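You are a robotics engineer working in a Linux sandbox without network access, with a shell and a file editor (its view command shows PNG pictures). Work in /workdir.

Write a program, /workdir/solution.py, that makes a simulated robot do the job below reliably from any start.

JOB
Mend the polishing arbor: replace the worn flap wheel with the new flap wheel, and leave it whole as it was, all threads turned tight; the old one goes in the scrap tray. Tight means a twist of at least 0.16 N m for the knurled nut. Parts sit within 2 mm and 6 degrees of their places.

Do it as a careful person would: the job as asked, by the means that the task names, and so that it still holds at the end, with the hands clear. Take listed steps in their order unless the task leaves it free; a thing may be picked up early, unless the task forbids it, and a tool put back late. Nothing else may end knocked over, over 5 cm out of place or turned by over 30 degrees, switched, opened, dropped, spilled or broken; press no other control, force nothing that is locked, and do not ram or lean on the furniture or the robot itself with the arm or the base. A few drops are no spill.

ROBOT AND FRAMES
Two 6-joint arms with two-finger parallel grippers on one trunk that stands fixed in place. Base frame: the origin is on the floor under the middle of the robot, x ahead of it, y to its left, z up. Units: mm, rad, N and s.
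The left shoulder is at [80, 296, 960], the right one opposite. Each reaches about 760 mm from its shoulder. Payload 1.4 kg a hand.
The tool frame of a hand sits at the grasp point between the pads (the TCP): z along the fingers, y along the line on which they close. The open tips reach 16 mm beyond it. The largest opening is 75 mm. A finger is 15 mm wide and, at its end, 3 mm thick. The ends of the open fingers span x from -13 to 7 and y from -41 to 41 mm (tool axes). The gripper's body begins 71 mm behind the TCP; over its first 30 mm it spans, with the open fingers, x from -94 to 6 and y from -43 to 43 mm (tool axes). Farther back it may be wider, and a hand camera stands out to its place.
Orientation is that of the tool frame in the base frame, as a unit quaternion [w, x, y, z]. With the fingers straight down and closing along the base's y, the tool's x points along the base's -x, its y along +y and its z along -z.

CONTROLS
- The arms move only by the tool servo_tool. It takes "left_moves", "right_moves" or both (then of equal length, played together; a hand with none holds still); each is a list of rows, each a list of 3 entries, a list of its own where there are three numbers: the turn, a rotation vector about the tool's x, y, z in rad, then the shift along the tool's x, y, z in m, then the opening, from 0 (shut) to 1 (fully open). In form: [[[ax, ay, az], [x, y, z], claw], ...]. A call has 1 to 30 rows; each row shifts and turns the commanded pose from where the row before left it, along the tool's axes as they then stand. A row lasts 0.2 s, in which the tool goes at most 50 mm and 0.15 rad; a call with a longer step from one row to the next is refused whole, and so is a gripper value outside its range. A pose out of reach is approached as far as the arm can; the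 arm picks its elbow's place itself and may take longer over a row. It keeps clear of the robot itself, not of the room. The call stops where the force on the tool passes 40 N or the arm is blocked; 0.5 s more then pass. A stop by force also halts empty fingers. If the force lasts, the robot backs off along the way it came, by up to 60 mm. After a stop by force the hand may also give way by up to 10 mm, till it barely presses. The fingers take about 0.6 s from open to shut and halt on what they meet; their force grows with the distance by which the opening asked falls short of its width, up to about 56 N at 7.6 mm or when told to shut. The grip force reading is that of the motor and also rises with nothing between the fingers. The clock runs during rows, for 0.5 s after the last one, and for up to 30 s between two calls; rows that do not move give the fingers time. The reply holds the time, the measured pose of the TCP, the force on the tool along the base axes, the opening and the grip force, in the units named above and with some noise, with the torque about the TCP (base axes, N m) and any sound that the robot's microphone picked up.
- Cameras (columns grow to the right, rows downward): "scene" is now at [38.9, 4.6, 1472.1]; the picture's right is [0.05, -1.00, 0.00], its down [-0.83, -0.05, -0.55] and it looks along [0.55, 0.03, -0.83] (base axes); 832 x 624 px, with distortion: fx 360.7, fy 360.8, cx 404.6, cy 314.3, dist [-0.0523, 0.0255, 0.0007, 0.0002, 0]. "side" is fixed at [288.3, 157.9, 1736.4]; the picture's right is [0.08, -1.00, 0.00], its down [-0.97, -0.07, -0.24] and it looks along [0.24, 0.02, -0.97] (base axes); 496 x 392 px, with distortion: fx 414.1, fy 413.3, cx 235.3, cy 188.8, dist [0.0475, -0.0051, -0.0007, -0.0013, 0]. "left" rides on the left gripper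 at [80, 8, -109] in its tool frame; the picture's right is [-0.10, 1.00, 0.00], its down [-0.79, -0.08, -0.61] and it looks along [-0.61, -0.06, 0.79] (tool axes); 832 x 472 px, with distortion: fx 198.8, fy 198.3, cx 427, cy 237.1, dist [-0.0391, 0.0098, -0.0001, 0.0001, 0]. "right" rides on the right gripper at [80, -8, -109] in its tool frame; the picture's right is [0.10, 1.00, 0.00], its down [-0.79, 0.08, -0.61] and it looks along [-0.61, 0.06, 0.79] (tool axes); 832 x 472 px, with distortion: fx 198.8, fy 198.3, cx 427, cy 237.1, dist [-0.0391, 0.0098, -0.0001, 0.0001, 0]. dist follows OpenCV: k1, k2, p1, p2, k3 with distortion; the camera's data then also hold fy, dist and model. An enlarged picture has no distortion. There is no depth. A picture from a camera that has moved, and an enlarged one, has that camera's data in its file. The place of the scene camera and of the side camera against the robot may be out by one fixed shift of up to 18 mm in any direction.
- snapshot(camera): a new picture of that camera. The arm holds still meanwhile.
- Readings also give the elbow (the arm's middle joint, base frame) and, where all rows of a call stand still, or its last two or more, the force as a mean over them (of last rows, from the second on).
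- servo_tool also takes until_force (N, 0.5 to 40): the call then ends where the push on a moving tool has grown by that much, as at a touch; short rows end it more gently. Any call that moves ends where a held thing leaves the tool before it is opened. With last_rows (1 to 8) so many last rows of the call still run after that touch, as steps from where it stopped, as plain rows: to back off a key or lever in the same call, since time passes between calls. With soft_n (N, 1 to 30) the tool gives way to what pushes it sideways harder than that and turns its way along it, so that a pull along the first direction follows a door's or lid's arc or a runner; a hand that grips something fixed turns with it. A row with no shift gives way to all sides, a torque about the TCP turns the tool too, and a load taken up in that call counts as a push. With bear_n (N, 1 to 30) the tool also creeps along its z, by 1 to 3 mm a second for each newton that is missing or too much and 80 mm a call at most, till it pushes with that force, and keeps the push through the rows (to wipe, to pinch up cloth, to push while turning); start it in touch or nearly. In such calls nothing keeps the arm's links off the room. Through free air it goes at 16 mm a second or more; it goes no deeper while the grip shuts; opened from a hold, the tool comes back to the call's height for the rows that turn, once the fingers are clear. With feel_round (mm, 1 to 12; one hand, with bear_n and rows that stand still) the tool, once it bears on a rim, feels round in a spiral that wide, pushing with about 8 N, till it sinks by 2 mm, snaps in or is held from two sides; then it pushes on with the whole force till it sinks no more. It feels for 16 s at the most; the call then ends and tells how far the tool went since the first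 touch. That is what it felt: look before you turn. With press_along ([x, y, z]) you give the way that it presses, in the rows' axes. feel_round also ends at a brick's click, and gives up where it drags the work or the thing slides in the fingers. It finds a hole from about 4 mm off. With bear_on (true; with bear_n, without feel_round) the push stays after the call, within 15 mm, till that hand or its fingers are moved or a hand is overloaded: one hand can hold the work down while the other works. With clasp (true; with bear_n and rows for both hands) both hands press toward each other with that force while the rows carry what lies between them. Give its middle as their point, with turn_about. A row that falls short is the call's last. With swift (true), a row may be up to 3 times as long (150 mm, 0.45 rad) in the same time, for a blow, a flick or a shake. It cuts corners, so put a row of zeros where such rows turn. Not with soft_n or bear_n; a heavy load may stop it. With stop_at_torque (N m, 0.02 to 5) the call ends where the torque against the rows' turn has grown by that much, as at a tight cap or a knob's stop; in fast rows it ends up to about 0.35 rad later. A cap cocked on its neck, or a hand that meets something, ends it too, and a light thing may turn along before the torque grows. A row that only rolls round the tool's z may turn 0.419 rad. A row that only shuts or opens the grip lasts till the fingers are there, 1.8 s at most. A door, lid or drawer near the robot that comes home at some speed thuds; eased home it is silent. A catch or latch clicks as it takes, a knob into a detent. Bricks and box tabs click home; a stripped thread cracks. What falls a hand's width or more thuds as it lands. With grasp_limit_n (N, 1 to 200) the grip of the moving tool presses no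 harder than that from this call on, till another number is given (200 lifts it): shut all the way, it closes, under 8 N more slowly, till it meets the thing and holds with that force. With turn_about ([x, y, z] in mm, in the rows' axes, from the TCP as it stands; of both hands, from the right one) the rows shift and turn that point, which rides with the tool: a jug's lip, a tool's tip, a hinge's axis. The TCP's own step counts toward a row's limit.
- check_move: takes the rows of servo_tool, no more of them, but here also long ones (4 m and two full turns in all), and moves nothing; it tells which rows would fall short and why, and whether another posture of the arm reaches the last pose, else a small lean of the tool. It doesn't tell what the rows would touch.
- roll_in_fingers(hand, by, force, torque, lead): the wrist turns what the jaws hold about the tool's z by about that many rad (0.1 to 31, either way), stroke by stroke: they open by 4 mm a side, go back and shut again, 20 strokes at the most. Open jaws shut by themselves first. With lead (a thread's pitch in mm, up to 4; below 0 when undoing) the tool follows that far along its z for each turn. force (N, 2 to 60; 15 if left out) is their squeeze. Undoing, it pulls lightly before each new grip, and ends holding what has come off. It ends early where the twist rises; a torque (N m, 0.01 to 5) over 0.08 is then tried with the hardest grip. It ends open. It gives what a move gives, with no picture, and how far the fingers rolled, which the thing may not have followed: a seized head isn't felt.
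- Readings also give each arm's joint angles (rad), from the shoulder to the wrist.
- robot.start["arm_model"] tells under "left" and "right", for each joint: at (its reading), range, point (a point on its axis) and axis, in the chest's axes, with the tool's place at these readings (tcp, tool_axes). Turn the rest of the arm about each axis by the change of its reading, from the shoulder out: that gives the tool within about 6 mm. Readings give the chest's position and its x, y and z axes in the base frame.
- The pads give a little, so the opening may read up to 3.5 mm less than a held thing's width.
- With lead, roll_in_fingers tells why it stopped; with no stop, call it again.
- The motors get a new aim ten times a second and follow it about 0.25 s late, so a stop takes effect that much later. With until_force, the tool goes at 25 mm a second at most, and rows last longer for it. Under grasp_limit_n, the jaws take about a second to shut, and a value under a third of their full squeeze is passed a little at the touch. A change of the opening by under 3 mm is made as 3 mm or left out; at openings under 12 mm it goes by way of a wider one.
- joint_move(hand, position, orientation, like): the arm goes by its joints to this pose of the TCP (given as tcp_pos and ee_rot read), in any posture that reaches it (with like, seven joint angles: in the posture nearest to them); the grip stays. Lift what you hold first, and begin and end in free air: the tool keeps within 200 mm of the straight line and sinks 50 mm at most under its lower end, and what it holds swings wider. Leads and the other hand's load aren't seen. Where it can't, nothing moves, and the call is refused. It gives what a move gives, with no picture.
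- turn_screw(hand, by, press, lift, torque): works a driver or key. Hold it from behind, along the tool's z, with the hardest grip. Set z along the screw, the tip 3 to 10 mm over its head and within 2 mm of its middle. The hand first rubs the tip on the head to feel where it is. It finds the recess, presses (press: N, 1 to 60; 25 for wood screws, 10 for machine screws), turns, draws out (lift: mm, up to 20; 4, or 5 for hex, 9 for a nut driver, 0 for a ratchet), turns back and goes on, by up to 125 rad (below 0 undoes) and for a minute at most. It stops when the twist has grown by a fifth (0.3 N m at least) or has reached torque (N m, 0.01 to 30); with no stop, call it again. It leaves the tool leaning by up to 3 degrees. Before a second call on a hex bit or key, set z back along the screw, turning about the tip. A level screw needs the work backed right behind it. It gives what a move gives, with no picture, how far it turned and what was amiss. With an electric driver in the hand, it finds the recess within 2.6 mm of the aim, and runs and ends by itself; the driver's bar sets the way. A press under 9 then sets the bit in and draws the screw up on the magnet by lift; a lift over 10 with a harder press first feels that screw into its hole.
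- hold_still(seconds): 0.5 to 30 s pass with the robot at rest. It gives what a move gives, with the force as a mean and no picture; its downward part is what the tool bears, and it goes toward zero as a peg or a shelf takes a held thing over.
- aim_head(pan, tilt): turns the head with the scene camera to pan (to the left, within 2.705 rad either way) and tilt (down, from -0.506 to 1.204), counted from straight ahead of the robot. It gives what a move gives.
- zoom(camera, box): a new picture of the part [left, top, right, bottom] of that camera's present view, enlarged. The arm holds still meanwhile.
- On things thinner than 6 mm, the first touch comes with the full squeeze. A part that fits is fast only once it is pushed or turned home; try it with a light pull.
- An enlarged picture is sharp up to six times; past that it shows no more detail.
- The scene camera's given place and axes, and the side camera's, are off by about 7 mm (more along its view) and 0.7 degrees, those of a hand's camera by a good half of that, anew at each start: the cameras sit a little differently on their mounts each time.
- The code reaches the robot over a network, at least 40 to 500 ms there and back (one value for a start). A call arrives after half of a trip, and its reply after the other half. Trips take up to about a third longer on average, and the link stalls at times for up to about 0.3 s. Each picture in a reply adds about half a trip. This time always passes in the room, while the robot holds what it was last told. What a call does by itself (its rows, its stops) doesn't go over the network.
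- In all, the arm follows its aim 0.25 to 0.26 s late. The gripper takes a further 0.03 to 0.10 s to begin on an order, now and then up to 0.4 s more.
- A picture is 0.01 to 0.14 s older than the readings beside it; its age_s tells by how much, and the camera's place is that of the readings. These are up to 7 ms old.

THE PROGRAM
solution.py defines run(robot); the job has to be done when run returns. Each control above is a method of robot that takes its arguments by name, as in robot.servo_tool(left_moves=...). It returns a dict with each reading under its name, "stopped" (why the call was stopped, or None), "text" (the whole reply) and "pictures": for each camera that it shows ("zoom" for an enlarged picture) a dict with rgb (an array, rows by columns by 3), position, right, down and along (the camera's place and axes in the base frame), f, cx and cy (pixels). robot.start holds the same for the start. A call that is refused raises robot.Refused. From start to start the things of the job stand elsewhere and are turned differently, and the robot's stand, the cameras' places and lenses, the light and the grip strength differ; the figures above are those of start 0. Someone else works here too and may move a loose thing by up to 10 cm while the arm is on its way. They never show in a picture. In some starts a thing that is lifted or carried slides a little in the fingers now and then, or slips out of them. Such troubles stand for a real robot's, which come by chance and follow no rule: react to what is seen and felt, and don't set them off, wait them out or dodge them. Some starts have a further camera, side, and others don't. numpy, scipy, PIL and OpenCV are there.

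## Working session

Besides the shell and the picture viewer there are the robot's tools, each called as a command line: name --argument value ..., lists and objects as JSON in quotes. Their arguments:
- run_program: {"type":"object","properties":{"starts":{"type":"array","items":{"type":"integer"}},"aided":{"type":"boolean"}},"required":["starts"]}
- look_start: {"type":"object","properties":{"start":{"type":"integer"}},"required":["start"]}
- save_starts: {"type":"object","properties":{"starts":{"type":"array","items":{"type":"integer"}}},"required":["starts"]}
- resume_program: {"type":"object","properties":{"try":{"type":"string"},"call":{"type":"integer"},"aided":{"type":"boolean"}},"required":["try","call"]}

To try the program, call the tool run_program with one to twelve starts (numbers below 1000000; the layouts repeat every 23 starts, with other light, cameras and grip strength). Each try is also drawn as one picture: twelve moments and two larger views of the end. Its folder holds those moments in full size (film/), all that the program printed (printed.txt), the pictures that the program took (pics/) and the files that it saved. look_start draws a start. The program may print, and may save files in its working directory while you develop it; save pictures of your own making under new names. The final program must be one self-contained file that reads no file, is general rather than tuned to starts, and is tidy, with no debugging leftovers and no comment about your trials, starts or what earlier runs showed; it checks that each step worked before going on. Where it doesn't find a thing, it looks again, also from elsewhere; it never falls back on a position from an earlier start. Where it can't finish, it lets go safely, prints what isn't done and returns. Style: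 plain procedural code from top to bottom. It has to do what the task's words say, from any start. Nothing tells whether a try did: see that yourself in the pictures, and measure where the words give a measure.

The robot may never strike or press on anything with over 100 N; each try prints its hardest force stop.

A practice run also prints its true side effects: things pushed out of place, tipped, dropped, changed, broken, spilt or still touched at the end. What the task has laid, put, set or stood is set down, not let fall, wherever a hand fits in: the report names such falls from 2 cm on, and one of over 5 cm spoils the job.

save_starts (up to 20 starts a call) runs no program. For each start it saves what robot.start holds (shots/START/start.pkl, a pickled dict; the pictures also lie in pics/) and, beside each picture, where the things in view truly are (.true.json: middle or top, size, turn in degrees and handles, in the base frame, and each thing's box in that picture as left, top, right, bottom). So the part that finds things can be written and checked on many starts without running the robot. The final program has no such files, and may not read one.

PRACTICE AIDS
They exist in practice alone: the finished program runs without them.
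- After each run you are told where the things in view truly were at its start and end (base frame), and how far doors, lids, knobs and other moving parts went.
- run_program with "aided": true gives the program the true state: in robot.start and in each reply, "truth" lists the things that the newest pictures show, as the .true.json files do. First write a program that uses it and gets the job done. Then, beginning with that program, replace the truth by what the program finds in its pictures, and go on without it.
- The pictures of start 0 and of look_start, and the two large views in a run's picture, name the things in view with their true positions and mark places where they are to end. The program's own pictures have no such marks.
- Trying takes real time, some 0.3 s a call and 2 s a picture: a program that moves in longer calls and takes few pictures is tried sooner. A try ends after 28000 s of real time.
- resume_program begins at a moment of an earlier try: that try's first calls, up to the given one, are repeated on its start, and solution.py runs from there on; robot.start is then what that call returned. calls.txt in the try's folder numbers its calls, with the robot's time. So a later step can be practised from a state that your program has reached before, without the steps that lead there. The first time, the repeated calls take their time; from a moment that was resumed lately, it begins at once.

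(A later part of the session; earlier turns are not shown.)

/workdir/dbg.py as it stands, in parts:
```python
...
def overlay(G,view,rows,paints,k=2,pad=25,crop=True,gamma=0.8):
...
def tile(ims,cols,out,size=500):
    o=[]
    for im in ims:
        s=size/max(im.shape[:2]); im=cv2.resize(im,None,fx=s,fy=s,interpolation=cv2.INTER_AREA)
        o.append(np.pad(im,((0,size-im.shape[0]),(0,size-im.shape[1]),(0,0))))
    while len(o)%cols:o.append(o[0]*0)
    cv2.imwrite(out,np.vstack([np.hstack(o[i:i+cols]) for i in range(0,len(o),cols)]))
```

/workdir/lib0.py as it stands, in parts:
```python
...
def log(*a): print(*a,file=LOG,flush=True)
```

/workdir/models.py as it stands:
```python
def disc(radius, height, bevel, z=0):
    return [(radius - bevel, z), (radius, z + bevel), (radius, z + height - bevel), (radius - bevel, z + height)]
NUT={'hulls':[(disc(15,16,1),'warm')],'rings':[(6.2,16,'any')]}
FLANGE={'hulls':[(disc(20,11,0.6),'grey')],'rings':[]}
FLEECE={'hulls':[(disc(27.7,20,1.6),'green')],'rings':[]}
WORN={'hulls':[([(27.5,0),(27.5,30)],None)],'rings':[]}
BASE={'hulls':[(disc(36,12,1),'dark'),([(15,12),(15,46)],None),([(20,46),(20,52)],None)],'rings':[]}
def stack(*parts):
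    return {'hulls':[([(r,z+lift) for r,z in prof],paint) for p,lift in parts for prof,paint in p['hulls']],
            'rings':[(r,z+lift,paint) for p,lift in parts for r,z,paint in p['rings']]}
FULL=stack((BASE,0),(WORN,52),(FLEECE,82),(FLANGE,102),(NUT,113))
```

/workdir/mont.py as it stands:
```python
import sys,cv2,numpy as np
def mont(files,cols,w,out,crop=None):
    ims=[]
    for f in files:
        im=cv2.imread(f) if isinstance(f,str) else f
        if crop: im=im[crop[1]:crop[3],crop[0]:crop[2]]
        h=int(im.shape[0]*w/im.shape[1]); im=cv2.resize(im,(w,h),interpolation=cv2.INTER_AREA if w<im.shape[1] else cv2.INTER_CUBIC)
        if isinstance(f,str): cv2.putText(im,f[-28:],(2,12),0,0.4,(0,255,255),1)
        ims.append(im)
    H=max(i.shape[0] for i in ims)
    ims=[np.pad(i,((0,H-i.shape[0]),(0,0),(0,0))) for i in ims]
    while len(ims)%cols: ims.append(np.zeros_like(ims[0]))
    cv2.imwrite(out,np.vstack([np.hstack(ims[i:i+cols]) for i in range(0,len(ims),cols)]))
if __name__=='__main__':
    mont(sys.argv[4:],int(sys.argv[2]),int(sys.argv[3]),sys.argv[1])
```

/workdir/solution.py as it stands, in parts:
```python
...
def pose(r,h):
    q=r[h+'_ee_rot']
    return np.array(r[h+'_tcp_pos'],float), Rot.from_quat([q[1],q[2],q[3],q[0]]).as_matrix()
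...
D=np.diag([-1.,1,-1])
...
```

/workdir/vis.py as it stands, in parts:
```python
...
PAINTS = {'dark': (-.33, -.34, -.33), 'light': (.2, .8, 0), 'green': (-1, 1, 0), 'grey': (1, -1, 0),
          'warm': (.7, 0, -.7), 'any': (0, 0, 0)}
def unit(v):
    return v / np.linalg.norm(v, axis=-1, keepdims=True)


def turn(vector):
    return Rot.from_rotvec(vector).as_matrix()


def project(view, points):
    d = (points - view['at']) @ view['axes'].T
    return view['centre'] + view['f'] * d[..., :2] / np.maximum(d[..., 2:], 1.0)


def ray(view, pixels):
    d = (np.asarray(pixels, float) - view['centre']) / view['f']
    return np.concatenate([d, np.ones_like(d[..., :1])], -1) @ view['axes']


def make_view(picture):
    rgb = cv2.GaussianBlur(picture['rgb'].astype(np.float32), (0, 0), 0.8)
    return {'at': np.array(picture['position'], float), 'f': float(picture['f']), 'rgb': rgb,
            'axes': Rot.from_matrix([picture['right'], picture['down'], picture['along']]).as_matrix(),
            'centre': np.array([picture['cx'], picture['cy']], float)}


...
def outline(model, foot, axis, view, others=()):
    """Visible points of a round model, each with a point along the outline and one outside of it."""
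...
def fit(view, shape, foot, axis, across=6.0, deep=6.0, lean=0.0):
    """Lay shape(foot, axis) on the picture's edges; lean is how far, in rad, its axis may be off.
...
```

View /workdir/v/a.png

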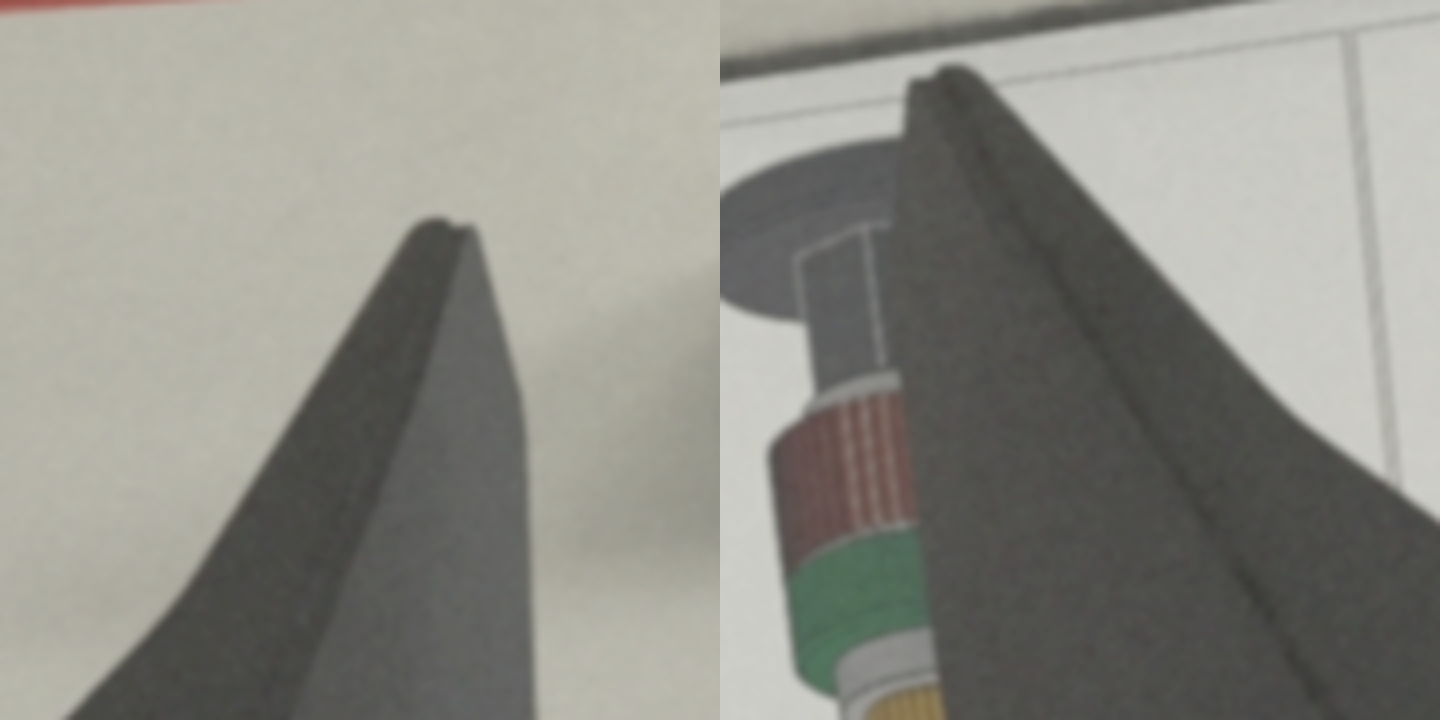

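```bash
cd /workdir; cat > t3.py <<'E'
from dbg import *
exec(open('vis.py').read())
from scipy.optimize import least_squares
def toolview(pic,h,und=False):
    if und:
        K=np.array([[pic['f'],0,pic['cx']],[0,pic['fy'],pic['cy']],[0,0,1]]);K2=np.array([[600,0,416],[0,600,100],[0,0,1.]])
        m=cv2.initUndistortRectifyMap(K,np.array(pic['dist']),None,K2,(832,474),cv2.CV_32FC1)
        pic=dict(pic,rgb=cv2.remap(pic['rgb'],*m,cv2.INTER_CUBIC),f=600,cx=416,cy=100)
    v=make_view(pic); s=1 if h=='left' else -1
    v['at']=np.array([80.3,8*s,-109.]); v['axes']=Rot.from_matrix([[-.098*s,.9952,0],[-.787,-.0775*s,-.612],[-.609,-.06*s,.791]]).as_matrix()
    return v
O=pickle.load(open('runs/006_start9/log.pkl','rb'))
v=toolview(O[2][3],'left')
pix={'A':((248.6,206.3),(666.8,170)),'B':((261,252.5),None),'E':((263.5,336),None),'C':((232.5,207.5),(683.7,168)),'D':((173.7,301),(763,253.7))}
def tri(at):
    out={}
    for k,(a,b) in pix.items():
        d=ray(v,a)
        if b is None or k=='A': P=at+d*(-37.5-at[1])/d[1]
        else:
            e=ray(v,b)*[1,-1,1]; t=np.linalg.lstsq(np.stack([d,-e],1),at*[1,-1,1]-at,rcond=None)[0]; P=at+d*t[0]
        out[k]=P*[1,-1,1]
    return out
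def fshape(F):
    rows=[]
    for a,b,n,out in (('E','B',8,[0,-1,0]),('B','A',8,[0,-1,0]),('A','C',4,[0,0,1]),('C','D',16,[0,1,0])):
        P=F[a]+np.outer((np.arange(n)+.5)/n,F[b]-F[a])
        rows.append(np.stack([P,P+0.1*unit(F[b]-F[a]),P+0.1*np.array(out)],1))
    rows=np.concatenate(rows); rows=np.concatenate([rows,rows*[1,-1,1]])
    return lambda s,ax:(rows+s,np.tile(np.float32(PAINTS['dark']),(len(rows),1)))
# reference camera from the A pair
def res(t):
    F=tri(v['at']+t); w=dict(v,at=v['at']+t)
    return project(w,F['A'])-pix['A'][1]
V=[toolview(pickle.load(open(f,'rb'))['pictures'][h],h,True) for f in sorted(glob.glob('shots/*/start.pkl')) for h in ('left','right')]
t=least_squares(lambda t:np.r_[res(t),t*0.01],np.zeros(3)).x
print(t)
F=tri(v['at']+t); print(F)
for it in range(2):
    S=[]
    for w in V:
        s,_,q=fit(w,fshape(F),[0,0,0],[0,0,1],12,16); S.append([*s,q])
    S=np.array(S); g=S[:,3]>0.6
    print(g.sum(),S[g].mean(0),S[g].std(0),np.abs(S[g]).max(0), S[::2][g[::2]].mean(0))
    m=S[g,:3].mean(0)*[1,0,1]
    F={k:p+m for k,p in F.items()}; print(F)
print(S[:,3])
ims=[]
for w in [v]+V[:5]:
    s,_,q=fit(w,fshape(F),[0,0,0],[0,0,1],12,16); print(s,q); ims.append(overlay(globals(),w,*fshape(F)(s,0)))
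mont(ims,2,700,'v/a.png')
E
python3 t3.py
```

```text
[ 0.  -7.4  0. ]
{'A': array([ 3.67, 37.5 , 16.57]), 'B': array([-6.8 , 37.5 , 16.69]), 'E': array([-17.38,  37.5 ,   4.74]), 'C': array([ 9.29, 37.47,  7.41]), 'D': array([-18.18,  58.13,  18.52])}
28 [ 3.6  -0.3  -3.42  0.68] [3.12 3.22 3.61 0.07] [ 9.02  7.23 12.53  0.88] [ 3.55  1.43 -3.99  0.67]
{'A': array([ 7.26, 37.5 , 13.15]), 'B': array([-3.2 , 37.5 , 13.27]), 'E': array([-13.78,  37.5 ,   1.32]), 'C': array([12.89, 37.47,  3.99]), 'D': array([-14.58,  58.13,  15.09])}
28 [-0.11 -0.24  0.31  0.69] [3.03 3.24 3.7  0.07] [9.32 7.23 9.1  0.88] [-0.42  1.57 -0.35  0.68]
{'A': array([ 7.16, 37.5 , 13.46]), 'B': array([-3.31, 37.5 , 13.57]), 'E': array([-13.88,  37.5 ,   1.62]), 'C': array([12.79, 37.47,  4.29]), 'D': array([-14.69,  58.13,  15.4 ])}
[0.75 0.69 0.61 0.47 0.47 0.62 0.61 0.66 0.61 0.72 0.64 0.72 0.71 0.53 0.56 0.65 0.54 0.88 0.65 0.81 0.68 0.74 0.49 0.67 0.65 0.34 0.5  0.42 0.53 0.57 0.56 0.64 0.66 0.72 0.31 0.6  0.6  0.56 0.54
 0.36 0.6  0.58 0.56 0.54 0.44 0.78 0.58 0.61 0.43 0.61 0.56 0.57 0.51 0.64 0.88 0.62]
[-3.28  7.43  3.32] 0.9305555555555556
[-1.72  4.2  -1.52] 0.75
[-1.55 -6.06 -0.44] 0.6805555555555556
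[-1.73 -3.65  2.93] 0.6111111111111112
[-5.1   1.84  6.05] 0.4583333333333333
[-6.27 -1.88  6.96] 0.4861111111111111
```

View /workdir/v/a.png

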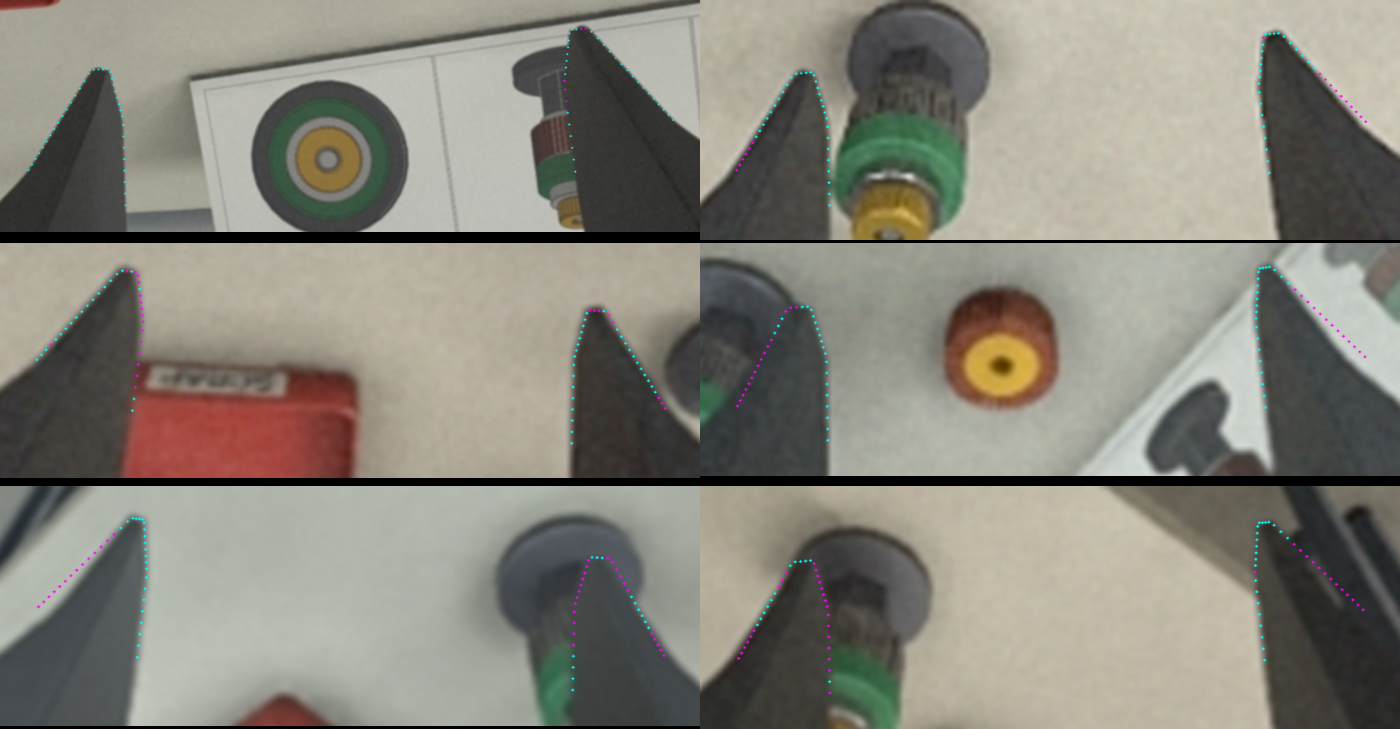

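```bash
cd /workdir; python3 - <<'E'
s=open('t3.py').read()
s=s.replace("F=tri(v['at']+t); print(F)","""F=tri(v['at']+t); at=v['at']+t
d=ray(v,pix['C'][0]); F['C']=(at+d*(-40.3-at[1])/d[1])*[1,-1,1]
best=[]
for X in (2,4,6,8,10):
    d=ray(v,pix['D'][0]); F['D']=(at+d*(X-at[0])/d[0])*[1,-1,1]
    best.append((np.mean([fit(w,fshape(F),[0,0,0],[0,0,1],12,16)[2] for w in V[:20]]),X,F['D']))
print(best); F['D']=max(best,key=lambda b:b[0])[2]""").replace("S[:,3]>0.6","S[:,3]>0.55")
open('t3.py','w').write(s)
E
python3 t3.py
```

```text
[ 0.  -7.4  0. ]
[(np.float64(0.8437750350810053), 2, array([ 2.  , 46.09, -7.61])), (np.float64(0.8596548507462687), 4, array([  4. ,  44.9, -10.2])), (np.float64(0.858613184079602), 6, array([  6.  ,  43.71, -12.79])), (np.float64(0.8303778725420516), 8, array([  8.  ,  42.51, -15.38])), (np.float64(0.7860148661454631), 10, array([ 10.  ,  41.32, -17.97]))]
56 [ 2.89  0.14 -2.7   0.85] [3.   2.67 3.67 0.09] [ 9.31  7.27 12.54  0.99] [ 3.04  0.86 -3.34  0.84]
{'A': array([ 6.56, 37.5 , 13.88]), 'B': array([-3.91, 37.5 , 13.99]), 'E': array([-14.49,  37.5 ,   2.04]), 'C': array([ 6.91, 40.3 , 13.35]), 'D': array([  6.89,  44.9 , -12.9 ])}
56 [-0.    0.14  0.    0.84] [3.   2.67 3.67 0.09] [8.67 7.27 9.84 0.99] [ 0.15  0.86 -0.65  0.84]
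{'A': array([ 6.56, 37.5 , 13.88]), 'B': array([-3.91, 37.5 , 14.  ]), 'E': array([-14.49,  37.5 ,   2.05]), 'C': array([ 6.91, 40.3 , 13.36]), 'D': array([  6.89,  44.9 , -12.9 ])}
[0.97 0.85 0.82 0.78 0.68 0.85 0.9  0.81 0.96 0.94 0.92 0.82 0.92 0.68 0.91 0.85 0.83 0.78 0.96 0.96 0.93 0.93 0.85 0.88 0.99 0.68 0.72 0.72 0.72 0.85 0.87 0.93 0.84 0.77 0.62 0.93 0.88 0.83 0.74
 0.79 0.88 0.89 0.81 0.89 0.67 0.9  0.9  0.95 0.65 0.94 0.83 0.94 0.81 0.85 0.86 0.88]
[-2.63  7.47  2.77] 0.9305555555555556
[-1.29  4.18 -1.87] 0.9722222222222222
[-0.94 -6.19 -1.27] 0.8472222222222222
[-1.5  -3.73  2.44] 0.8194444444444444
[-5.33  1.72  6.13] 0.7777777777777778
[-6.38 -1.86  7.12] 0.6805555555555556
```

```bash
cd /workdir
cat > head.py <<'E'
"""Replace the worn flap wheel of the polishing arbor.  Units: mm, rad, N; base frame unless noted."""
import cv2
import numpy as np
from scipy.spatial.transform import Rotation as Rot

UP = np.array([0.0, 0.0, 1.0])


class Trouble(Exception):
    """The job cannot go on."""


E
cat > arm.py <<'E'
# ---------------------------------------------------------------- arms

JOINTS = [0, 1, 3, 4, 5, 6]
PLAY = np.array([4, 13, 11, 9, 5, 5]) * 1e-3      # how far friction lets each joint trail its aim
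S = {}                                            # the robot, its hands and what is known of the things


def new_hand(name):
    start = S['robot'].start
    model, picture = start['arm_model'][name], start['pictures'][name]
    chest = np.array(start['chest position'], float)
    hand = {'name': name, 'claw': 1.0, 'skew': np.eye(3), 'shift': np.zeros(3), 'held': None,
            'zero': np.array(model['at'])[JOINTS], 'range': np.array(model['range'])[JOINTS],
            'points': np.array(model['point'])[JOINTS] + chest, 'axes': unit(np.array(model['axis'])[JOINTS]),
            'tcp0': np.array(model['tcp']) + chest,
            'tool0': Rot.from_matrix(np.transpose(model['tool_axes'])).as_matrix(),
            'trail': np.array([-PLAY, PLAY])}
    take_readings(hand, start)
    view = make_view(picture)
    hand['aim'] = hand['read']
    hand['lens'] = hand['read'][1].T @ (view['at'] - hand['read'][0]), view['axes'] @ hand['read'][1]
    return hand


def take_readings(hand, reply):
    name = hand['name']
    w, x, y, z = reply[name + '_ee_rot']
    hand['read'] = np.array(reply[name + '_tcp_pos'], float), Rot.from_quat([x, y, z, w]).as_matrix()
    hand['q'] = np.array(reply[name + '_joint angles'], float)[JOINTS]
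    hand['width'] = reply[name + '_width']
    hand['moment'] = np.array(reply[name + '_moment'], float)
    hand['force'] = np.array(reply[name + '_ft_force'], float)


def pose_of(hand):
    """Where the hand is: its reading, less the skew that its camera has shown."""
    return hand['read'][0], hand['skew'] @ hand['read'][1]


def angle_between(a, b):
    return Rot.from_matrix(b @ a.T).as_rotvec()


def leaning(yaw, tilt):
    """Tool axes with the jaws level and the fingers leaning out by tilt toward the heading yaw."""
    return turn([0, 0, yaw]) @ turn([0, -tilt, 0]) @ np.diag([-1.0, 1.0, -1.0])


def heading(hand, point):
    return np.arctan2(point[1] - hand['points'][0][1], point[0] - hand['points'][0][0])


def forward(hand, q):
    """Tool position, tool axes and Jacobian at these joint angles."""
    steps = Rot.from_rotvec(hand['axes'] * (q - hand['zero'])[:, None]).as_matrix()
    rot, shift, axes, points = np.eye(3), np.zeros(3), [], []
    for step, axis, point in zip(steps, hand['axes'], hand['points']):
        axes.append(rot @ axis)
        points.append(rot @ point + shift)
        shift = shift + rot @ (point - step @ point)
        rot = rot @ step
    tcp = rot @ hand['tcp0'] + shift
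    return tcp, rot @ hand['tool0'], np.vstack([np.cross(axes, tcp - points).T, np.transpose(axes)])


def inverse(hand, pose, q=None):
    """Joint angles for a pose as it would read, or None where the arm does not get there."""
    q = (hand['q'] if q is None else q).copy()
    for _ in range(30):
        tcp, rot, jacobian = forward(hand, q)
        error = np.r_[pose[0] - tcp, angle_between(rot, pose[1]) * 200]
        if np.linalg.norm(error) < 0.02:
            return q
        jacobian[3:] *= 200
        step = np.linalg.solve(jacobian.T @ jacobian + 9 * np.eye(6), jacobian.T @ error)
        q += step * min(1, 0.4 / abs(step).max())
    return None


def in_reach(hand, position, rot, margin=0.06):
    """Whether the pose leaves each joint some room and the elbow some bend."""
    q = inverse(hand, (position, hand['skew'].T @ rot), hand['zero'])
    return q is not None and q[2] > 0.45 and bool(
        (q > hand['range'][:, 0] + margin).all() and (q < hand['range'][:, 1] - margin).all())


def play(hand, aims, **options):
    """Send aims, each (position, axes, opening) as they would read.  Returns why it stopped, or None."""
    for first in range(0, len(aims), 30):
        rows = []
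        for position, rot, claw in aims[first:first + 30]:
            before, facing = hand['aim']
            rows.append([Rot.from_matrix(facing.T @ rot).as_rotvec().tolist(),
                         (facing.T @ (position - before) / 1000).tolist(), float(claw)])
            hand['aim'], hand['claw'] = (position, rot), claw
        reply = S['robot'].servo_tool(**{hand['name'] + '_moves': rows}, **options)
        take_readings(hand, reply)
        trace(hand, reply)
        if reply['stopped']:
            hand['aim'] = hand['read']
            return reply['stopped']
    return None


def between(start, end, claw, step=35.0, swing=0.12):
    rotation = angle_between(start[1], end[1])
    count = int(max(1, np.ceil(np.linalg.norm(end[0] - start[0]) / step), np.ceil(np.linalg.norm(rotation) / swing)))
    return [(start[0] + (end[0] - start[0]) * k / count, turn(rotation * k / count) @ start[1], claw)
            for k in range(1, count + 1)]


def move(hand, position, rot, step=35.0):
    """Go straight to a pose."""
    goal = np.array(position, float), hand['skew'].T @ rot
    return play(hand, between(hand['aim'], goal, hand['claw'], step))


def step_to(hand, position, rot, step=15.0):
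    """Go toward a pose, each joint aimed beyond its goal by as much as it trailed when it last moved."""
    was, aim = inverse(hand, hand['read']), inverse(hand, hand['aim'])
    goal = inverse(hand, (position, hand['skew'].T @ rot))
    if was is None or aim is None or goal is None:
        raise Trouble('a pose is out of reach')
    lead = np.where(goal > was, np.maximum(hand['trail'][1], aim - was), np.minimum(hand['trail'][0], aim - was))
    aim = np.where(abs(goal - was) > 0.0015, goal + np.clip(lead, -3.5 * PLAY, 3.5 * PLAY), aim)
    stopped = play(hand, between(hand['aim'], forward(hand, aim)[:2], hand['claw'], step))
    now = inverse(hand, hand['read'])
    if now is not None and not stopped:
        trail = np.clip(aim - now, -2.5 * PLAY, 2.5 * PLAY)
        hand['trail'] = np.where([now - was < -0.003, now - was > 0.003], trail, hand['trail'])
    return stopped


def settle(hand, position, rot, across=0.7, high=1.2, tries=6):
    """Bring the hand to a pose by its readings.  Returns what is left of the way."""
    for _ in range(tries):
        here, facing = pose_of(hand)
        left = position - here
        if np.hypot(*left[:2]) < across and abs(left[2]) < high and np.linalg.norm(angle_between(facing, rot)) < 0.012:
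            break
        if step_to(hand, position, rot):
            break
    return position - pose_of(hand)[0]


def grip(hand, claw, **options):
    return play(hand, [(*hand['aim'], claw)] * 2, **options)


E
cat > eyes.py <<'E'
# ---------------------------------------------------------------- looking

# The outline of an open finger near its tip, as the hand's camera sees it (tool frame).
FINGER = np.array([[-14.5, 37.5, 2], [-3.9, 37.5, 14], [6.6, 37.5, 13.9], [6.9, 40.3, 13.4], [6.9, 44.9, -12.9]])


def enlarge(camera, view, points, pad=8, most=6.0):
    """An enlarged picture of these points, given a view of the whole camera."""
    height, width = view['rgb'].shape[:2]
    pixels = project(view, np.array(points, float))
    lo, hi = pixels.min(0) - pad, pixels.max(0) + pad
    half = np.array([width, height]) / 2 * np.clip(max((hi - lo) / [width, height]), 1 / most, 0.9)
    middle = np.clip((lo + hi) / 2, half, [width, height] - half)
    box = np.rint(np.r_[middle - half, middle + half]).astype(int).tolist()
    return make_view(S['robot'].zoom(camera=camera, box=box)['pictures']['zoom'])


def mounted(hand, view):
    """A view of the hand's camera, put where that camera is."""
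    here, facing = pose_of(hand)
    return dict(view, at=here + facing @ (hand['lens'][0] - hand['shift']), axes=hand['lens'][1] @ facing.T)


def hand_view(hand, points, pad=12):
    whole = mounted(hand, make_view(S['robot'].start['pictures'][hand['name']]))
    view = mounted(hand, enlarge(hand['name'], whole, points, pad))
    here, facing = pose_of(hand)
    view['covered'] = np.zeros(view['rgb'].shape[:2], np.uint8)
    for side in (1, -1):
        corners = np.vstack([FINGER, [[-45, 37.5, -20], [-70, 37.5, -60], [6, 60, -60], [6, 37.5, -60]]])
        corners = (corners - [0, 37.5 - hand['width'] / 2, 0]) * [1, side, 1]
        pixels = np.rint(project(view, here + corners @ facing.T)).astype(np.int32)
        cv2.fillConvexPoly(view['covered'], cv2.convexHull(pixels), 1)
    view['covered'] = cv2.dilate(view['covered'], np.ones((int(view['f'] / 50),) * 2, np.uint8))
    return view


def find_fingers(hand):
    """Learn how the hand's camera sits from where it shows the open fingertips."""
    here, facing = pose_of(hand)
    rows = []
    for a, b, count, out in zip(FINGER, FINGER[1:], (8, 8, 4, 16), ([0, -1, 0], [0, -1, 0], [0, 0, 1], [0, 1, 0])):
        points = a + np.outer((np.arange(count) + 0.5) / count, b - a)
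        rows.append(np.stack([points, points + 0.1 * unit(b - a), points + 0.1 * np.array(out)], 1))
    rows = np.concatenate(rows) - [0, 37.5 - hand['width'] / 2, 0]
    rows = here + np.concatenate([rows, rows * [1, -1, 1]]) @ facing.T
    paints = np.tile(np.float32(PAINTS['dark']), (len(rows), 1))
    view = hand_view(hand, rows[:, 0], 25)
    del view['covered']
    shift, _, share = fit(view, lambda foot, axis: (rows + foot, paints), np.zeros(3), UP, 14, 18)
    note('fingers', hand['name'], facing.T @ shift, share)
    if share > 0.7:
        hand['shift'] = hand['shift'] + facing.T @ shift
    return share > 0.7


def box_of(model, foot, axis):
    rim = [(r, z) for profile, _ in model['hulls'] for r, z in profile]
    return [foot + z * axis + r * np.array(d) for r, z in rim for d in ([1, 0, 0], [-1, 0, 0], [0, 1, 0], [0, -1, 0])]


def fit_model(view, model, foot, axis=UP, across=6.0, deep=6.0, lean=0.0, others=()):
    def shape(foot, axis):
        return outline(model, foot, axis, view, others)
    found = fit(view, shape, foot, axis, across, deep, lean)
    keep(view, model, (foot, axis, across, deep, lean, others), found)
    return found


E
cat > dev.py <<'E'
import pickle
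np.set_printoptions(precision=2,suppress=True,linewidth=200)
LOG=open('log.txt','w'); KEPT=[]; TRUTH={}
def note(*a): print(*[round(float(x),3) if isinstance(x,(float,np.floating)) else x for x in a],file=LOG,flush=True)
def trace(hand,reply):
    TRUTH.update({t['name']:t for t in reply.get('truth',[]) if 'centre' in t})
    extra={k:v for k,v in reply.items() if k not in S['robot'].start and 'joints allow' not in k}
    note('   .',reply['t'],hand['name'][0],hand['read'][0],'lag',hand['read'][0]-hand['aim'][0],np.degrees(angle_between(hand['aim'][1],hand['read'][1])),'w',hand['width'],'F',hand['force'],'M',hand['moment'],reply['stopped'] or '',extra or '')
def keep(view,model,args,found):
    v=dict(view); v['rgb']=cv2.imencode('.jpg',view['rgb'].round().astype(np.uint8),[cv2.IMWRITE_JPEG_QUALITY,98,cv2.IMWRITE_JPEG_SAMPLING_FACTOR,cv2.IMWRITE_JPEG_SAMPLING_FACTOR_444])[1]
    if 'covered' in v: v['covered']=cv2.imencode('.png',v['covered'])[1]
    pickle.dump((v,model,args,found),open('fits.pkl','ab'))
    note('   fit#%d'%len(KEPT),np.array(args[0],float),'->',found[0],np.degrees(found[1][:2]),found[2]); KEPT.append(1)
def tr(*names): note('   truth',*[(n,TRUTH[n]['centre'],TRUTH[n]['yaw'],TRUTH[n]['tilt']) for n in names if n in TRUTH])
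E
cat > build.sh <<'E'
#!/bin/bash
cat head.py vis.py <(echo; echo) models.py <(echo; echo) arm.py eyes.py dev.py "$@" > solution.py; python3 -m py_compile solution.py
E
chmod +x build.sh
cat > exp.py <<'E'
def look_arbor(hand,model,foot,across=15,deep=15):
    view=hand_view(hand,box_of(model,foot,UP),20)
    foot,axis,share=fit_model(view,model,foot,UP,across,deep,0.08)
    foot,axis,share=fit_model(view,model,foot,axis,0,deep,0.08)
    fix=turn(np.cross(axis,UP)); here=pose_of(hand)[0]
    hand['skew']=fix@hand['skew']
    foot=here+fix@(foot-here)
    note('arbor',foot,'skew',np.degrees(angle_between(np.eye(3),hand['skew'])),share)
    return foot
def run(robot):
    S['robot']=robot
    L,R=new_hand('left'),new_hand('right')
    TRUTH.update({t['name']:t for t in robot.start['truth'] if 'centre' in t})
    A=np.array(TRUTH['polishing arbor']['centre']);A[2]=740
    move(R,[250,-400,1000],leaning(0,0))
    tilt=np.radians(20); y0=heading(L,A); rot=leaning(y0,tilt)
    move(L,pose_of(L)[0],rot)
    move(L,A+[0,0,185],rot)
    find_fingers(L)
    A=look_arbor(L,FULL,A)
    settle(L,A+[0,0,160],rot)
    A=look_arbor(L,FULL,A,5,5)
    G=A+[0,0,119]-rot@[0,0,10]
    settle(L,G+[0,0,12],rot)
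    settle(L,G,rot)
    A=look_arbor(L,FULL,A,3,3)
    grip(L,0,grasp_limit_n=30)
    look_arbor(L,FULL,A,3,3)
    p,r=L['aim']; c=A+[0,0,119]
    for a in np.arange(1,13)*0.05:
        T=turn([0,0,a]); play(L,[(c+T@(p-c),T@r,0)]); tr('polishing arbor','knurled nut')
    hand_view(L,box_of(FULL,A,UP))
    grip(L,0.6)
    play(L,between(L['aim'],(L['aim'][0]+[0,0,50],L['aim'][1]),0.6))
    robot.snapshot(camera='scene')
E
./build.sh exp.py
```

```text
(no output)
```

run_program --starts '[0]' --aided true

```text
start 0: the program ran to its end; ended at 47 s after 39 calls; force stops 0; side effects: none; picture: runs/007_start0/film.png
truly, at the start (base frame, mm): polishing arbor middle [451.0, 165.0, 804.0], turned -92.0 degrees; new flap wheel middle [591.0, 58.0, 755.0], turned 146.0 degrees; fleece wheel middle [451.0, 165.0, 832.0], turned -92.0 degrees; arbor flange middle [451.0, 165.0, 847.0], turned -92.0 degrees; knurled nut middle [451.0, 165.0, 861.0], turned -92.0 degrees; worn flap wheel middle [451.0, 165.0, 807.0], turned -92.0 degrees; scrap tray top [535.0, -110.0, 744.0], turned -90.0 degrees; scrap tray middle [535.0, -110.0, 757.0], turned -90.0 degrees; small flap wheel middle [555.0, -260.0, 750.0], turned -103.0 degrees
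truly, at the end (base frame, mm): polishing arbor middle [447.0, 171.0, 804.0], turned -58.0 degrees; new flap wheel middle [591.0, 58.0, 755.0], turned 146.0 degrees; fleece wheel middle [447.0, 171.0, 832.0], turned -58.0 degrees; arbor flange middle [447.0, 171.0, 847.0], turned -58.0 degrees; knurled nut middle [447.0, 171.0, 861.0], turned -58.0 degrees; worn flap wheel middle [447.0, 171.0, 807.0], turned -58.0 degrees; scrap tray top [535.0, -110.0, 744.0], turned -90.0 degrees; scrap tray middle [535.0, -110.0, 757.0], turned -90.0 degrees; leaflet middle [825.0, 158.0, 873.0], turned -91.0 degrees; small flap wheel middle [555.0, -260.0, 750.0], turned -103.0 degrees; polishing compound bar middle [475.0, 580.0, 750.0], turned -79.0 degrees
```

```bash
cd /workdir; cat $(ls -d runs/* | tail -1)/log.txt
```

```text
   . 3.0 r [ 245.4 -397.6  999.3] lag [-4.6  2.4 -0.7] [-0.57  0.46  0.11] w 75.0 F [-2.7  1.9 -2.7] M [-0.06  0.   -0.06]  
   . 4.7 l [ 309.6  248.3 1002.3] lag [2.  2.4 0.2] [0.16 0.5  0.72] w 75.0 F [ 1.9 -0.5  3. ] M [0.07 0.08 0.04]  
   . 6.8 l [445.6 170.4 926.9] lag [-5.4  5.4  1.9] [-0.3   0.44 -0.06] w 75.0 F [-5.2  2.1 -2. ] M [-0.04  0.03 -0.04]  
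fingers left [-1.67  3.7  -1.73] 0.903
   fit#0 [451. 165. 740.] -> [447.94 158.39 742.41] [0.32 1.86] 0.833
   fit#1 [447.94 158.39 742.41] -> [447.94 158.39 742.42] [0.32 1.86] 0.835
arbor [448.96 164.39 742.14] skew [ 1.86 -0.32  0.  ] 0.835
   . 9.8 l [447.6 163.9 898. ] lag [3.05 4.08 7.35] [ 0.53 -0.86  0.27] w 75.0 F [ 2.5 -0.4  1.9] M [ 0.09  0.05 -0.04]  
   . 10.8 l [448.7 165.4 899. ] lag [-0.23  1.21 -5.22] [ 0.54  0.95 -0.  ] w 75.0 F [ 3.4 -2.4  0.3] M [0.07 0.07 0.06]  
   . 11.9 l [448.  165.4 903.5] lag [-2.28  3.53 -8.73] [ 0.12  1.2  -0.08] w 75.0 F [-1.8  0.1 -3.1] M [-0.03 -0.04 -0.05]  
   . 13.0 l [450.7 163.7 903.6] lag [-2.64  3.58  1.57] [-0.37  0.17 -0.1 ] w 75.0 F [-4.6  1.3 -0.8] M [ 0.01  0.05 -0.02]  
   . 14.2 l [451.2 163.6 902.8] lag [1.22 1.85 2.66] [-0.62 -0.65  0.01] w 75.0 F [-2.   0.6  0. ] M [-0.02 -0.03 -0.03]  
   . 15.3 l [447.6 163.5 902.6] lag [ 4.36  1.62 -1.67] [-0.09 -0.04  0.41] w 75.0 F [ 3.  -0.2 -0.8] M [-0.03 -0.05  0.04]  
   fit#2 [448.96 164.39 742.14] -> [448.16 163.36 742.45] [0.13 0.08] 0.827
   fit#3 [448.16 163.36 742.45] -> [448.16 163.36 742.45] [0.13 0.08] 0.827
arbor [448.53 163.58 742.46] skew [ 1.94 -0.45  0.  ] 0.827
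   . 17.5 l [443.5 164.8 881.2] lag [3.27 0.01 6.68] [-0.74 -0.91  0.13] w 75.0 F [ 0.9 -0.7  2.5] M [ 0.    0.07 -0.05]  
   . 18.6 l [446.3 165.6 880.3] lag [-1.59  0.7  -0.4 ] [-0.25  0.29  0.  ] w 75.0 F [-2.3  0.  -0.4] M [0.04 0.01 0.  ]  
   . 19.6 l [445.5 164.1 880.9] lag [ 1.64  1.35 -5.25] [0.2  0.56 0.3 ] w 75.0 F [ 4.6 -2.1  0.6] M [0.03 0.   0.01]  
   . 20.8 l [446.4 163.8 884.3] lag [ 2.59 -0.05 -3.93] [0.27 0.32 0.16] w 75.0 F [ 4.2 -1.1  0. ] M [-0.03  0.05  0.01]  
   . 21.8 l [445.5 164.9 883.9] lag [ 2.82  0.15 -2.74] [0.08 0.12 0.25] w 75.0 F [ 3.  -0.5 -0.3] M [ 0.04 -0.03  0.  ]  
   . 23.1 l [444.1 165.7 873. ] lag [ 2.34 -1.31  6.15] [-0.38 -0.72 -0.01] w 75.0 F [-4.   1.5  0.3] M [-0.1  -0.02  0.03]  
   . 24.2 l [443.5 165.7 869.1] lag [1.2  0.49 4.66] [-0.04 -0.36  0.13] w 75.0 F [-1.7  0.3  0.2] M [0.01 0.04 0.  ]  
   . 25.3 l [445.2 164.4 870.1] lag [-0.94  0.48 -4.83] [0.35 0.88 0.  ] w 75.0 F [ 1.2 -0.5 -1.2] M [-0.02 -0.07  0.02]  
   fit#4 [448.53 163.58 742.46] -> [447.24 165.03 742.01] [ 0.31 -0.02] 0.841
   fit#5 [447.24 165.03 742.01] -> [447.24 165.03 742.04] [ 0.3  -0.02] 0.833
arbor [447.9  165.   742.05] skew [ 1.93 -0.75  0.01] 0.833
   . 29.3 l [446.4 164.6 870.9] lag [ 0.26  0.68 -4.03] [0.57 0.28 0.2 ] w 29.2 F [ 3.4 -0.9  0.3] M [ 0.04  0.09 -0.01]  {'left_mean force': [3.25, -0.93, -0.08], 'right_mean force': [-1.48, 1.23, -0.84]}
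   fit#6 [447.9  165.   742.05] -> [449.11 163.77 742.01] [-0.13  0.22] 0.85
   fit#7 [449.11 163.77 742.01] -> [449.1  163.77 742.05] [-0.15  0.23] 0.853
arbor [448.76 164.28 742.04] skew [ 2.15 -0.6   0.  ] 0.853
   . 31.1 l [446.7 164.8 870.9] lag [ 0.5   0.97 -4.03] [ 0.5   0.26 -1.03] w 29.2 F [ 4.  -0.6  0.6] M [ 0.09  0.08 -0.15]  
   truth ('polishing arbor', [451.0, 166.0, 804.0], -90.0, 0) ('knurled nut', [451.0, 166.0, 861.0], -90.0, 0)
   . 32.2 l [447.4 165.2 871.2] lag [ 1.14  1.45 -3.73] [ 0.59  0.15 -0.7 ] w 29.2 F [ 4.1 -0.8  0.4] M [ 0.04  0.08 -0.18]  
   truth ('polishing arbor', [451.0, 166.0, 804.0], -87.0, 0) ('knurled nut', [451.0, 166.0, 861.0], -87.0, 0)
   . 33.3 l [447.6 165.7 871.2] lag [ 1.27  2.03 -3.73] [ 0.61  0.27 -1.09] w 29.2 F [ 1.  -0.2 -0.3] M [ 0.06  0.   -0.16]  
   truth ('polishing arbor', [451.0, 167.0, 804.0], -84.0, 0) ('knurled nut', [451.0, 167.0, 861.0], -84.0, 0)
   . 34.4 l [447.9 166.7 871. ] lag [ 1.51  3.11 -3.93] [ 0.53  0.27 -1.05] w 29.2 F [0.9 1.4 0.5] M [ 0.04  0.02 -0.13]  
   truth ('polishing arbor', [452.0, 168.0, 804.0], -81.0, 0) ('knurled nut', [452.0, 168.0, 861.0], -81.0, 0)
   . 35.5 l [447.8 166.8 871. ] lag [ 1.33  3.28 -3.93] [ 0.43  0.25 -0.9 ] w 29.2 F [-1.1  0.6  0.3] M [ 0.05 -0.02 -0.16]  
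   truth ('polishing arbor', [451.0, 168.0, 804.0], -79.0, 0) ('knurled nut', [451.0, 168.0, 861.0], -78.0, 0)
   . 36.5 l [447.9 167.1 871. ] lag [ 1.36  3.65 -3.93] [ 0.44  0.22 -0.72] w 29.2 F [-2.1  2.1  0.3] M [ 0.01  0.   -0.12]  
   truth ('polishing arbor', [451.0, 169.0, 804.0], -75.0, 0) ('knurled nut', [451.0, 169.0, 861.0], -75.0, 0)
   . 37.6 l [447.5 167.2 871.1] lag [ 0.88  3.82 -3.83] [ 0.47  0.29 -0.67] w 29.2 F [ 0.5  1.3 -2.6] M [ 0.07  0.   -0.1 ]  
   truth ('polishing arbor', [451.0, 169.0, 804.0], -72.0, 0) ('knurled nut', [451.0, 169.0, 861.0], -72.0, 0)
   . 38.7 l [447.1 166.5 870.9] lag [ 0.4   3.18 -4.03] [ 0.53  0.24 -0.72] w 29.2 F [0.8 1.1 1. ] M [-0.08  0.06 -0.2 ]  
   truth ('polishing arbor', [450.0, 169.0, 804.0], -70.0, 0) ('knurled nut', [450.0, 169.0, 861.0], -70.0, 0)
   . 39.7 l [446.6 166.3 870.8] lag [-0.19  3.04 -4.13] [ 0.48  0.28 -0.91] w 29.2 F [ 1.   1.7 -0.5] M [-0.05  0.01 -0.18]  
   truth ('polishing arbor', [449.0, 169.0, 804.0], -67.0, 0) ('knurled nut', [449.0, 169.0, 861.0], -67.0, 0)
   . 40.8 l [446.6 166.8 870.7] lag [-0.28  3.59 -4.23] [ 0.45  0.18 -1.09] w 29.2 F [-0.4  1.7 -0.1] M [ 0.02  0.04 -0.16]  
   truth ('polishing arbor', [449.0, 170.0, 804.0], -64.0, 0) ('knurled nut', [449.0, 170.0, 861.0], -64.0, 0)
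   . 41.8 l [445.5 167.1 870.8] lag [-1.47  3.94 -4.13] [ 0.4   0.31 -0.68] w 29.2 F [-2.9  2.8  0.1] M [-0.05  0.04 -0.15]  
   truth ('polishing arbor', [448.0, 170.0, 804.0], -61.0, 0) ('knurled nut', [448.0, 170.0, 861.0], -61.0, 0)
   . 42.9 l [444.9 167.4 870.7] lag [-2.16  4.28 -4.23] [ 0.34  0.3  -0.74] w 29.2 F [-2.7  2.6 -0.7] M [ 0.    0.05 -0.14]  
   truth ('polishing arbor', [447.0, 171.0, 804.0], -58.0, 0) ('knurled nut', [447.0, 171.0, 861.0], -58.0, 0)
   . 45.0 l [446.9 165.2 874.1] lag [-0.16  2.08 -0.83] [ 0.02  0.02 -0.1 ] w 45.2 F [-2.5  1.7 -0.9] M [-0.03 -0.02 -0.02]  {'left_mean force': [-3.58, 2.48, -1.46], 'right_mean force': [-0.94, 1.02, -0.61]}
   . 46.2 l [447.4 167.2 915.7] lag [ 0.34  4.08 -9.23] [0.32 1.   0.09] w 45.2 F [-2.6  0.7 -3.3] M [-0.02 -0.06  0.04]  
```

```bash
cd /workdir
cat > exp2.py <<'E'
def run(robot):
    S['robot']=robot
    L,R=new_hand('left'),new_hand('right')
    move(R,[250,-400,1000],leaning(0,0))
    D=[]
    grip(L,0)
    for P,tilt in (([400,330,790],20),([560,330,790],33)):
        rot=leaning(0,np.radians(tilt))
        move(L,pose_of(L)[0],rot)
        move(L,P,rot)
        P=np.array(P,float)
        for z in (765,755,748,740,732,724,716):
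            move(L,[P[0],P[1],z],rot,8)
            r=robot.hold_still(seconds=1.5); take_readings(L,r)
            D.append((L['aim'],L['read'],L['q'],L['force'],L['moment'],r.get('left_mean force')))
        for d in ([8,0,0],[-8,0,0],[0,8,0],[0,-8,0]):
            move(L,[P[0]+d[0],P[1]+d[1],724],rot,8)
            r=robot.hold_still(seconds=1.5); take_readings(L,r)
            D.append((L['aim'],L['read'],L['q'],L['force'],L['moment'],r.get('left_mean force')))
        move(L,P,rot)
    note(r['text'])
    pickle.dump((L,D),open('log.pkl','wb'))
E
./build.sh exp2.py
```

```text
(no output)
```

run_program --starts '[1]'

```text
start 1: the program ran to its end; ended at 82 s after 52 calls; force stops 0; side effects: none; picture: runs/008_start1/film.png
truly, at the start (base frame, mm): polishing arbor middle [423.0, 26.0, 804.0], turned -60.0 degrees; new flap wheel middle [448.0, 157.0, 755.0], turned -41.0 degrees; fleece wheel middle [423.0, 26.0, 832.0], turned -60.0 degrees; arbor flange middle [423.0, 26.0, 847.0], turned -60.0 degrees; knurled nut middle [423.0, 26.0, 861.0], turned -60.0 degrees; worn flap wheel middle [423.0, 26.0, 807.0], turned -60.0 degrees; scrap tray top [598.0, -124.0, 744.0], turned -45.0 degrees; leaflet middle [575.0, 290.0, 873.0], turned -41.0 degrees; scrap tray middle [598.0, -124.0, 757.0], turned -45.0 degrees
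truly, at the end (base frame, mm): polishing arbor middle [423.0, 26.0, 804.0], turned -60.0 degrees; new flap wheel middle [448.0, 157.0, 755.0], turned -41.0 degrees; fleece wheel middle [423.0, 26.0, 832.0], turned -60.0 degrees; arbor flange middle [423.0, 26.0, 847.0], turned -60.0 degrees; knurled nut middle [423.0, 26.0, 861.0], turned -60.0 degrees; worn flap wheel middle [423.0, 26.0, 807.0], turned -60.0 degrees; scrap tray top [598.0, -124.0, 744.0], turned -45.0 degrees; leaflet middle [712.0, 309.0, 873.0], turned -54.0 degrees; dust mask middle [315.0, 682.0, 772.0], turned -25.0 degrees
```

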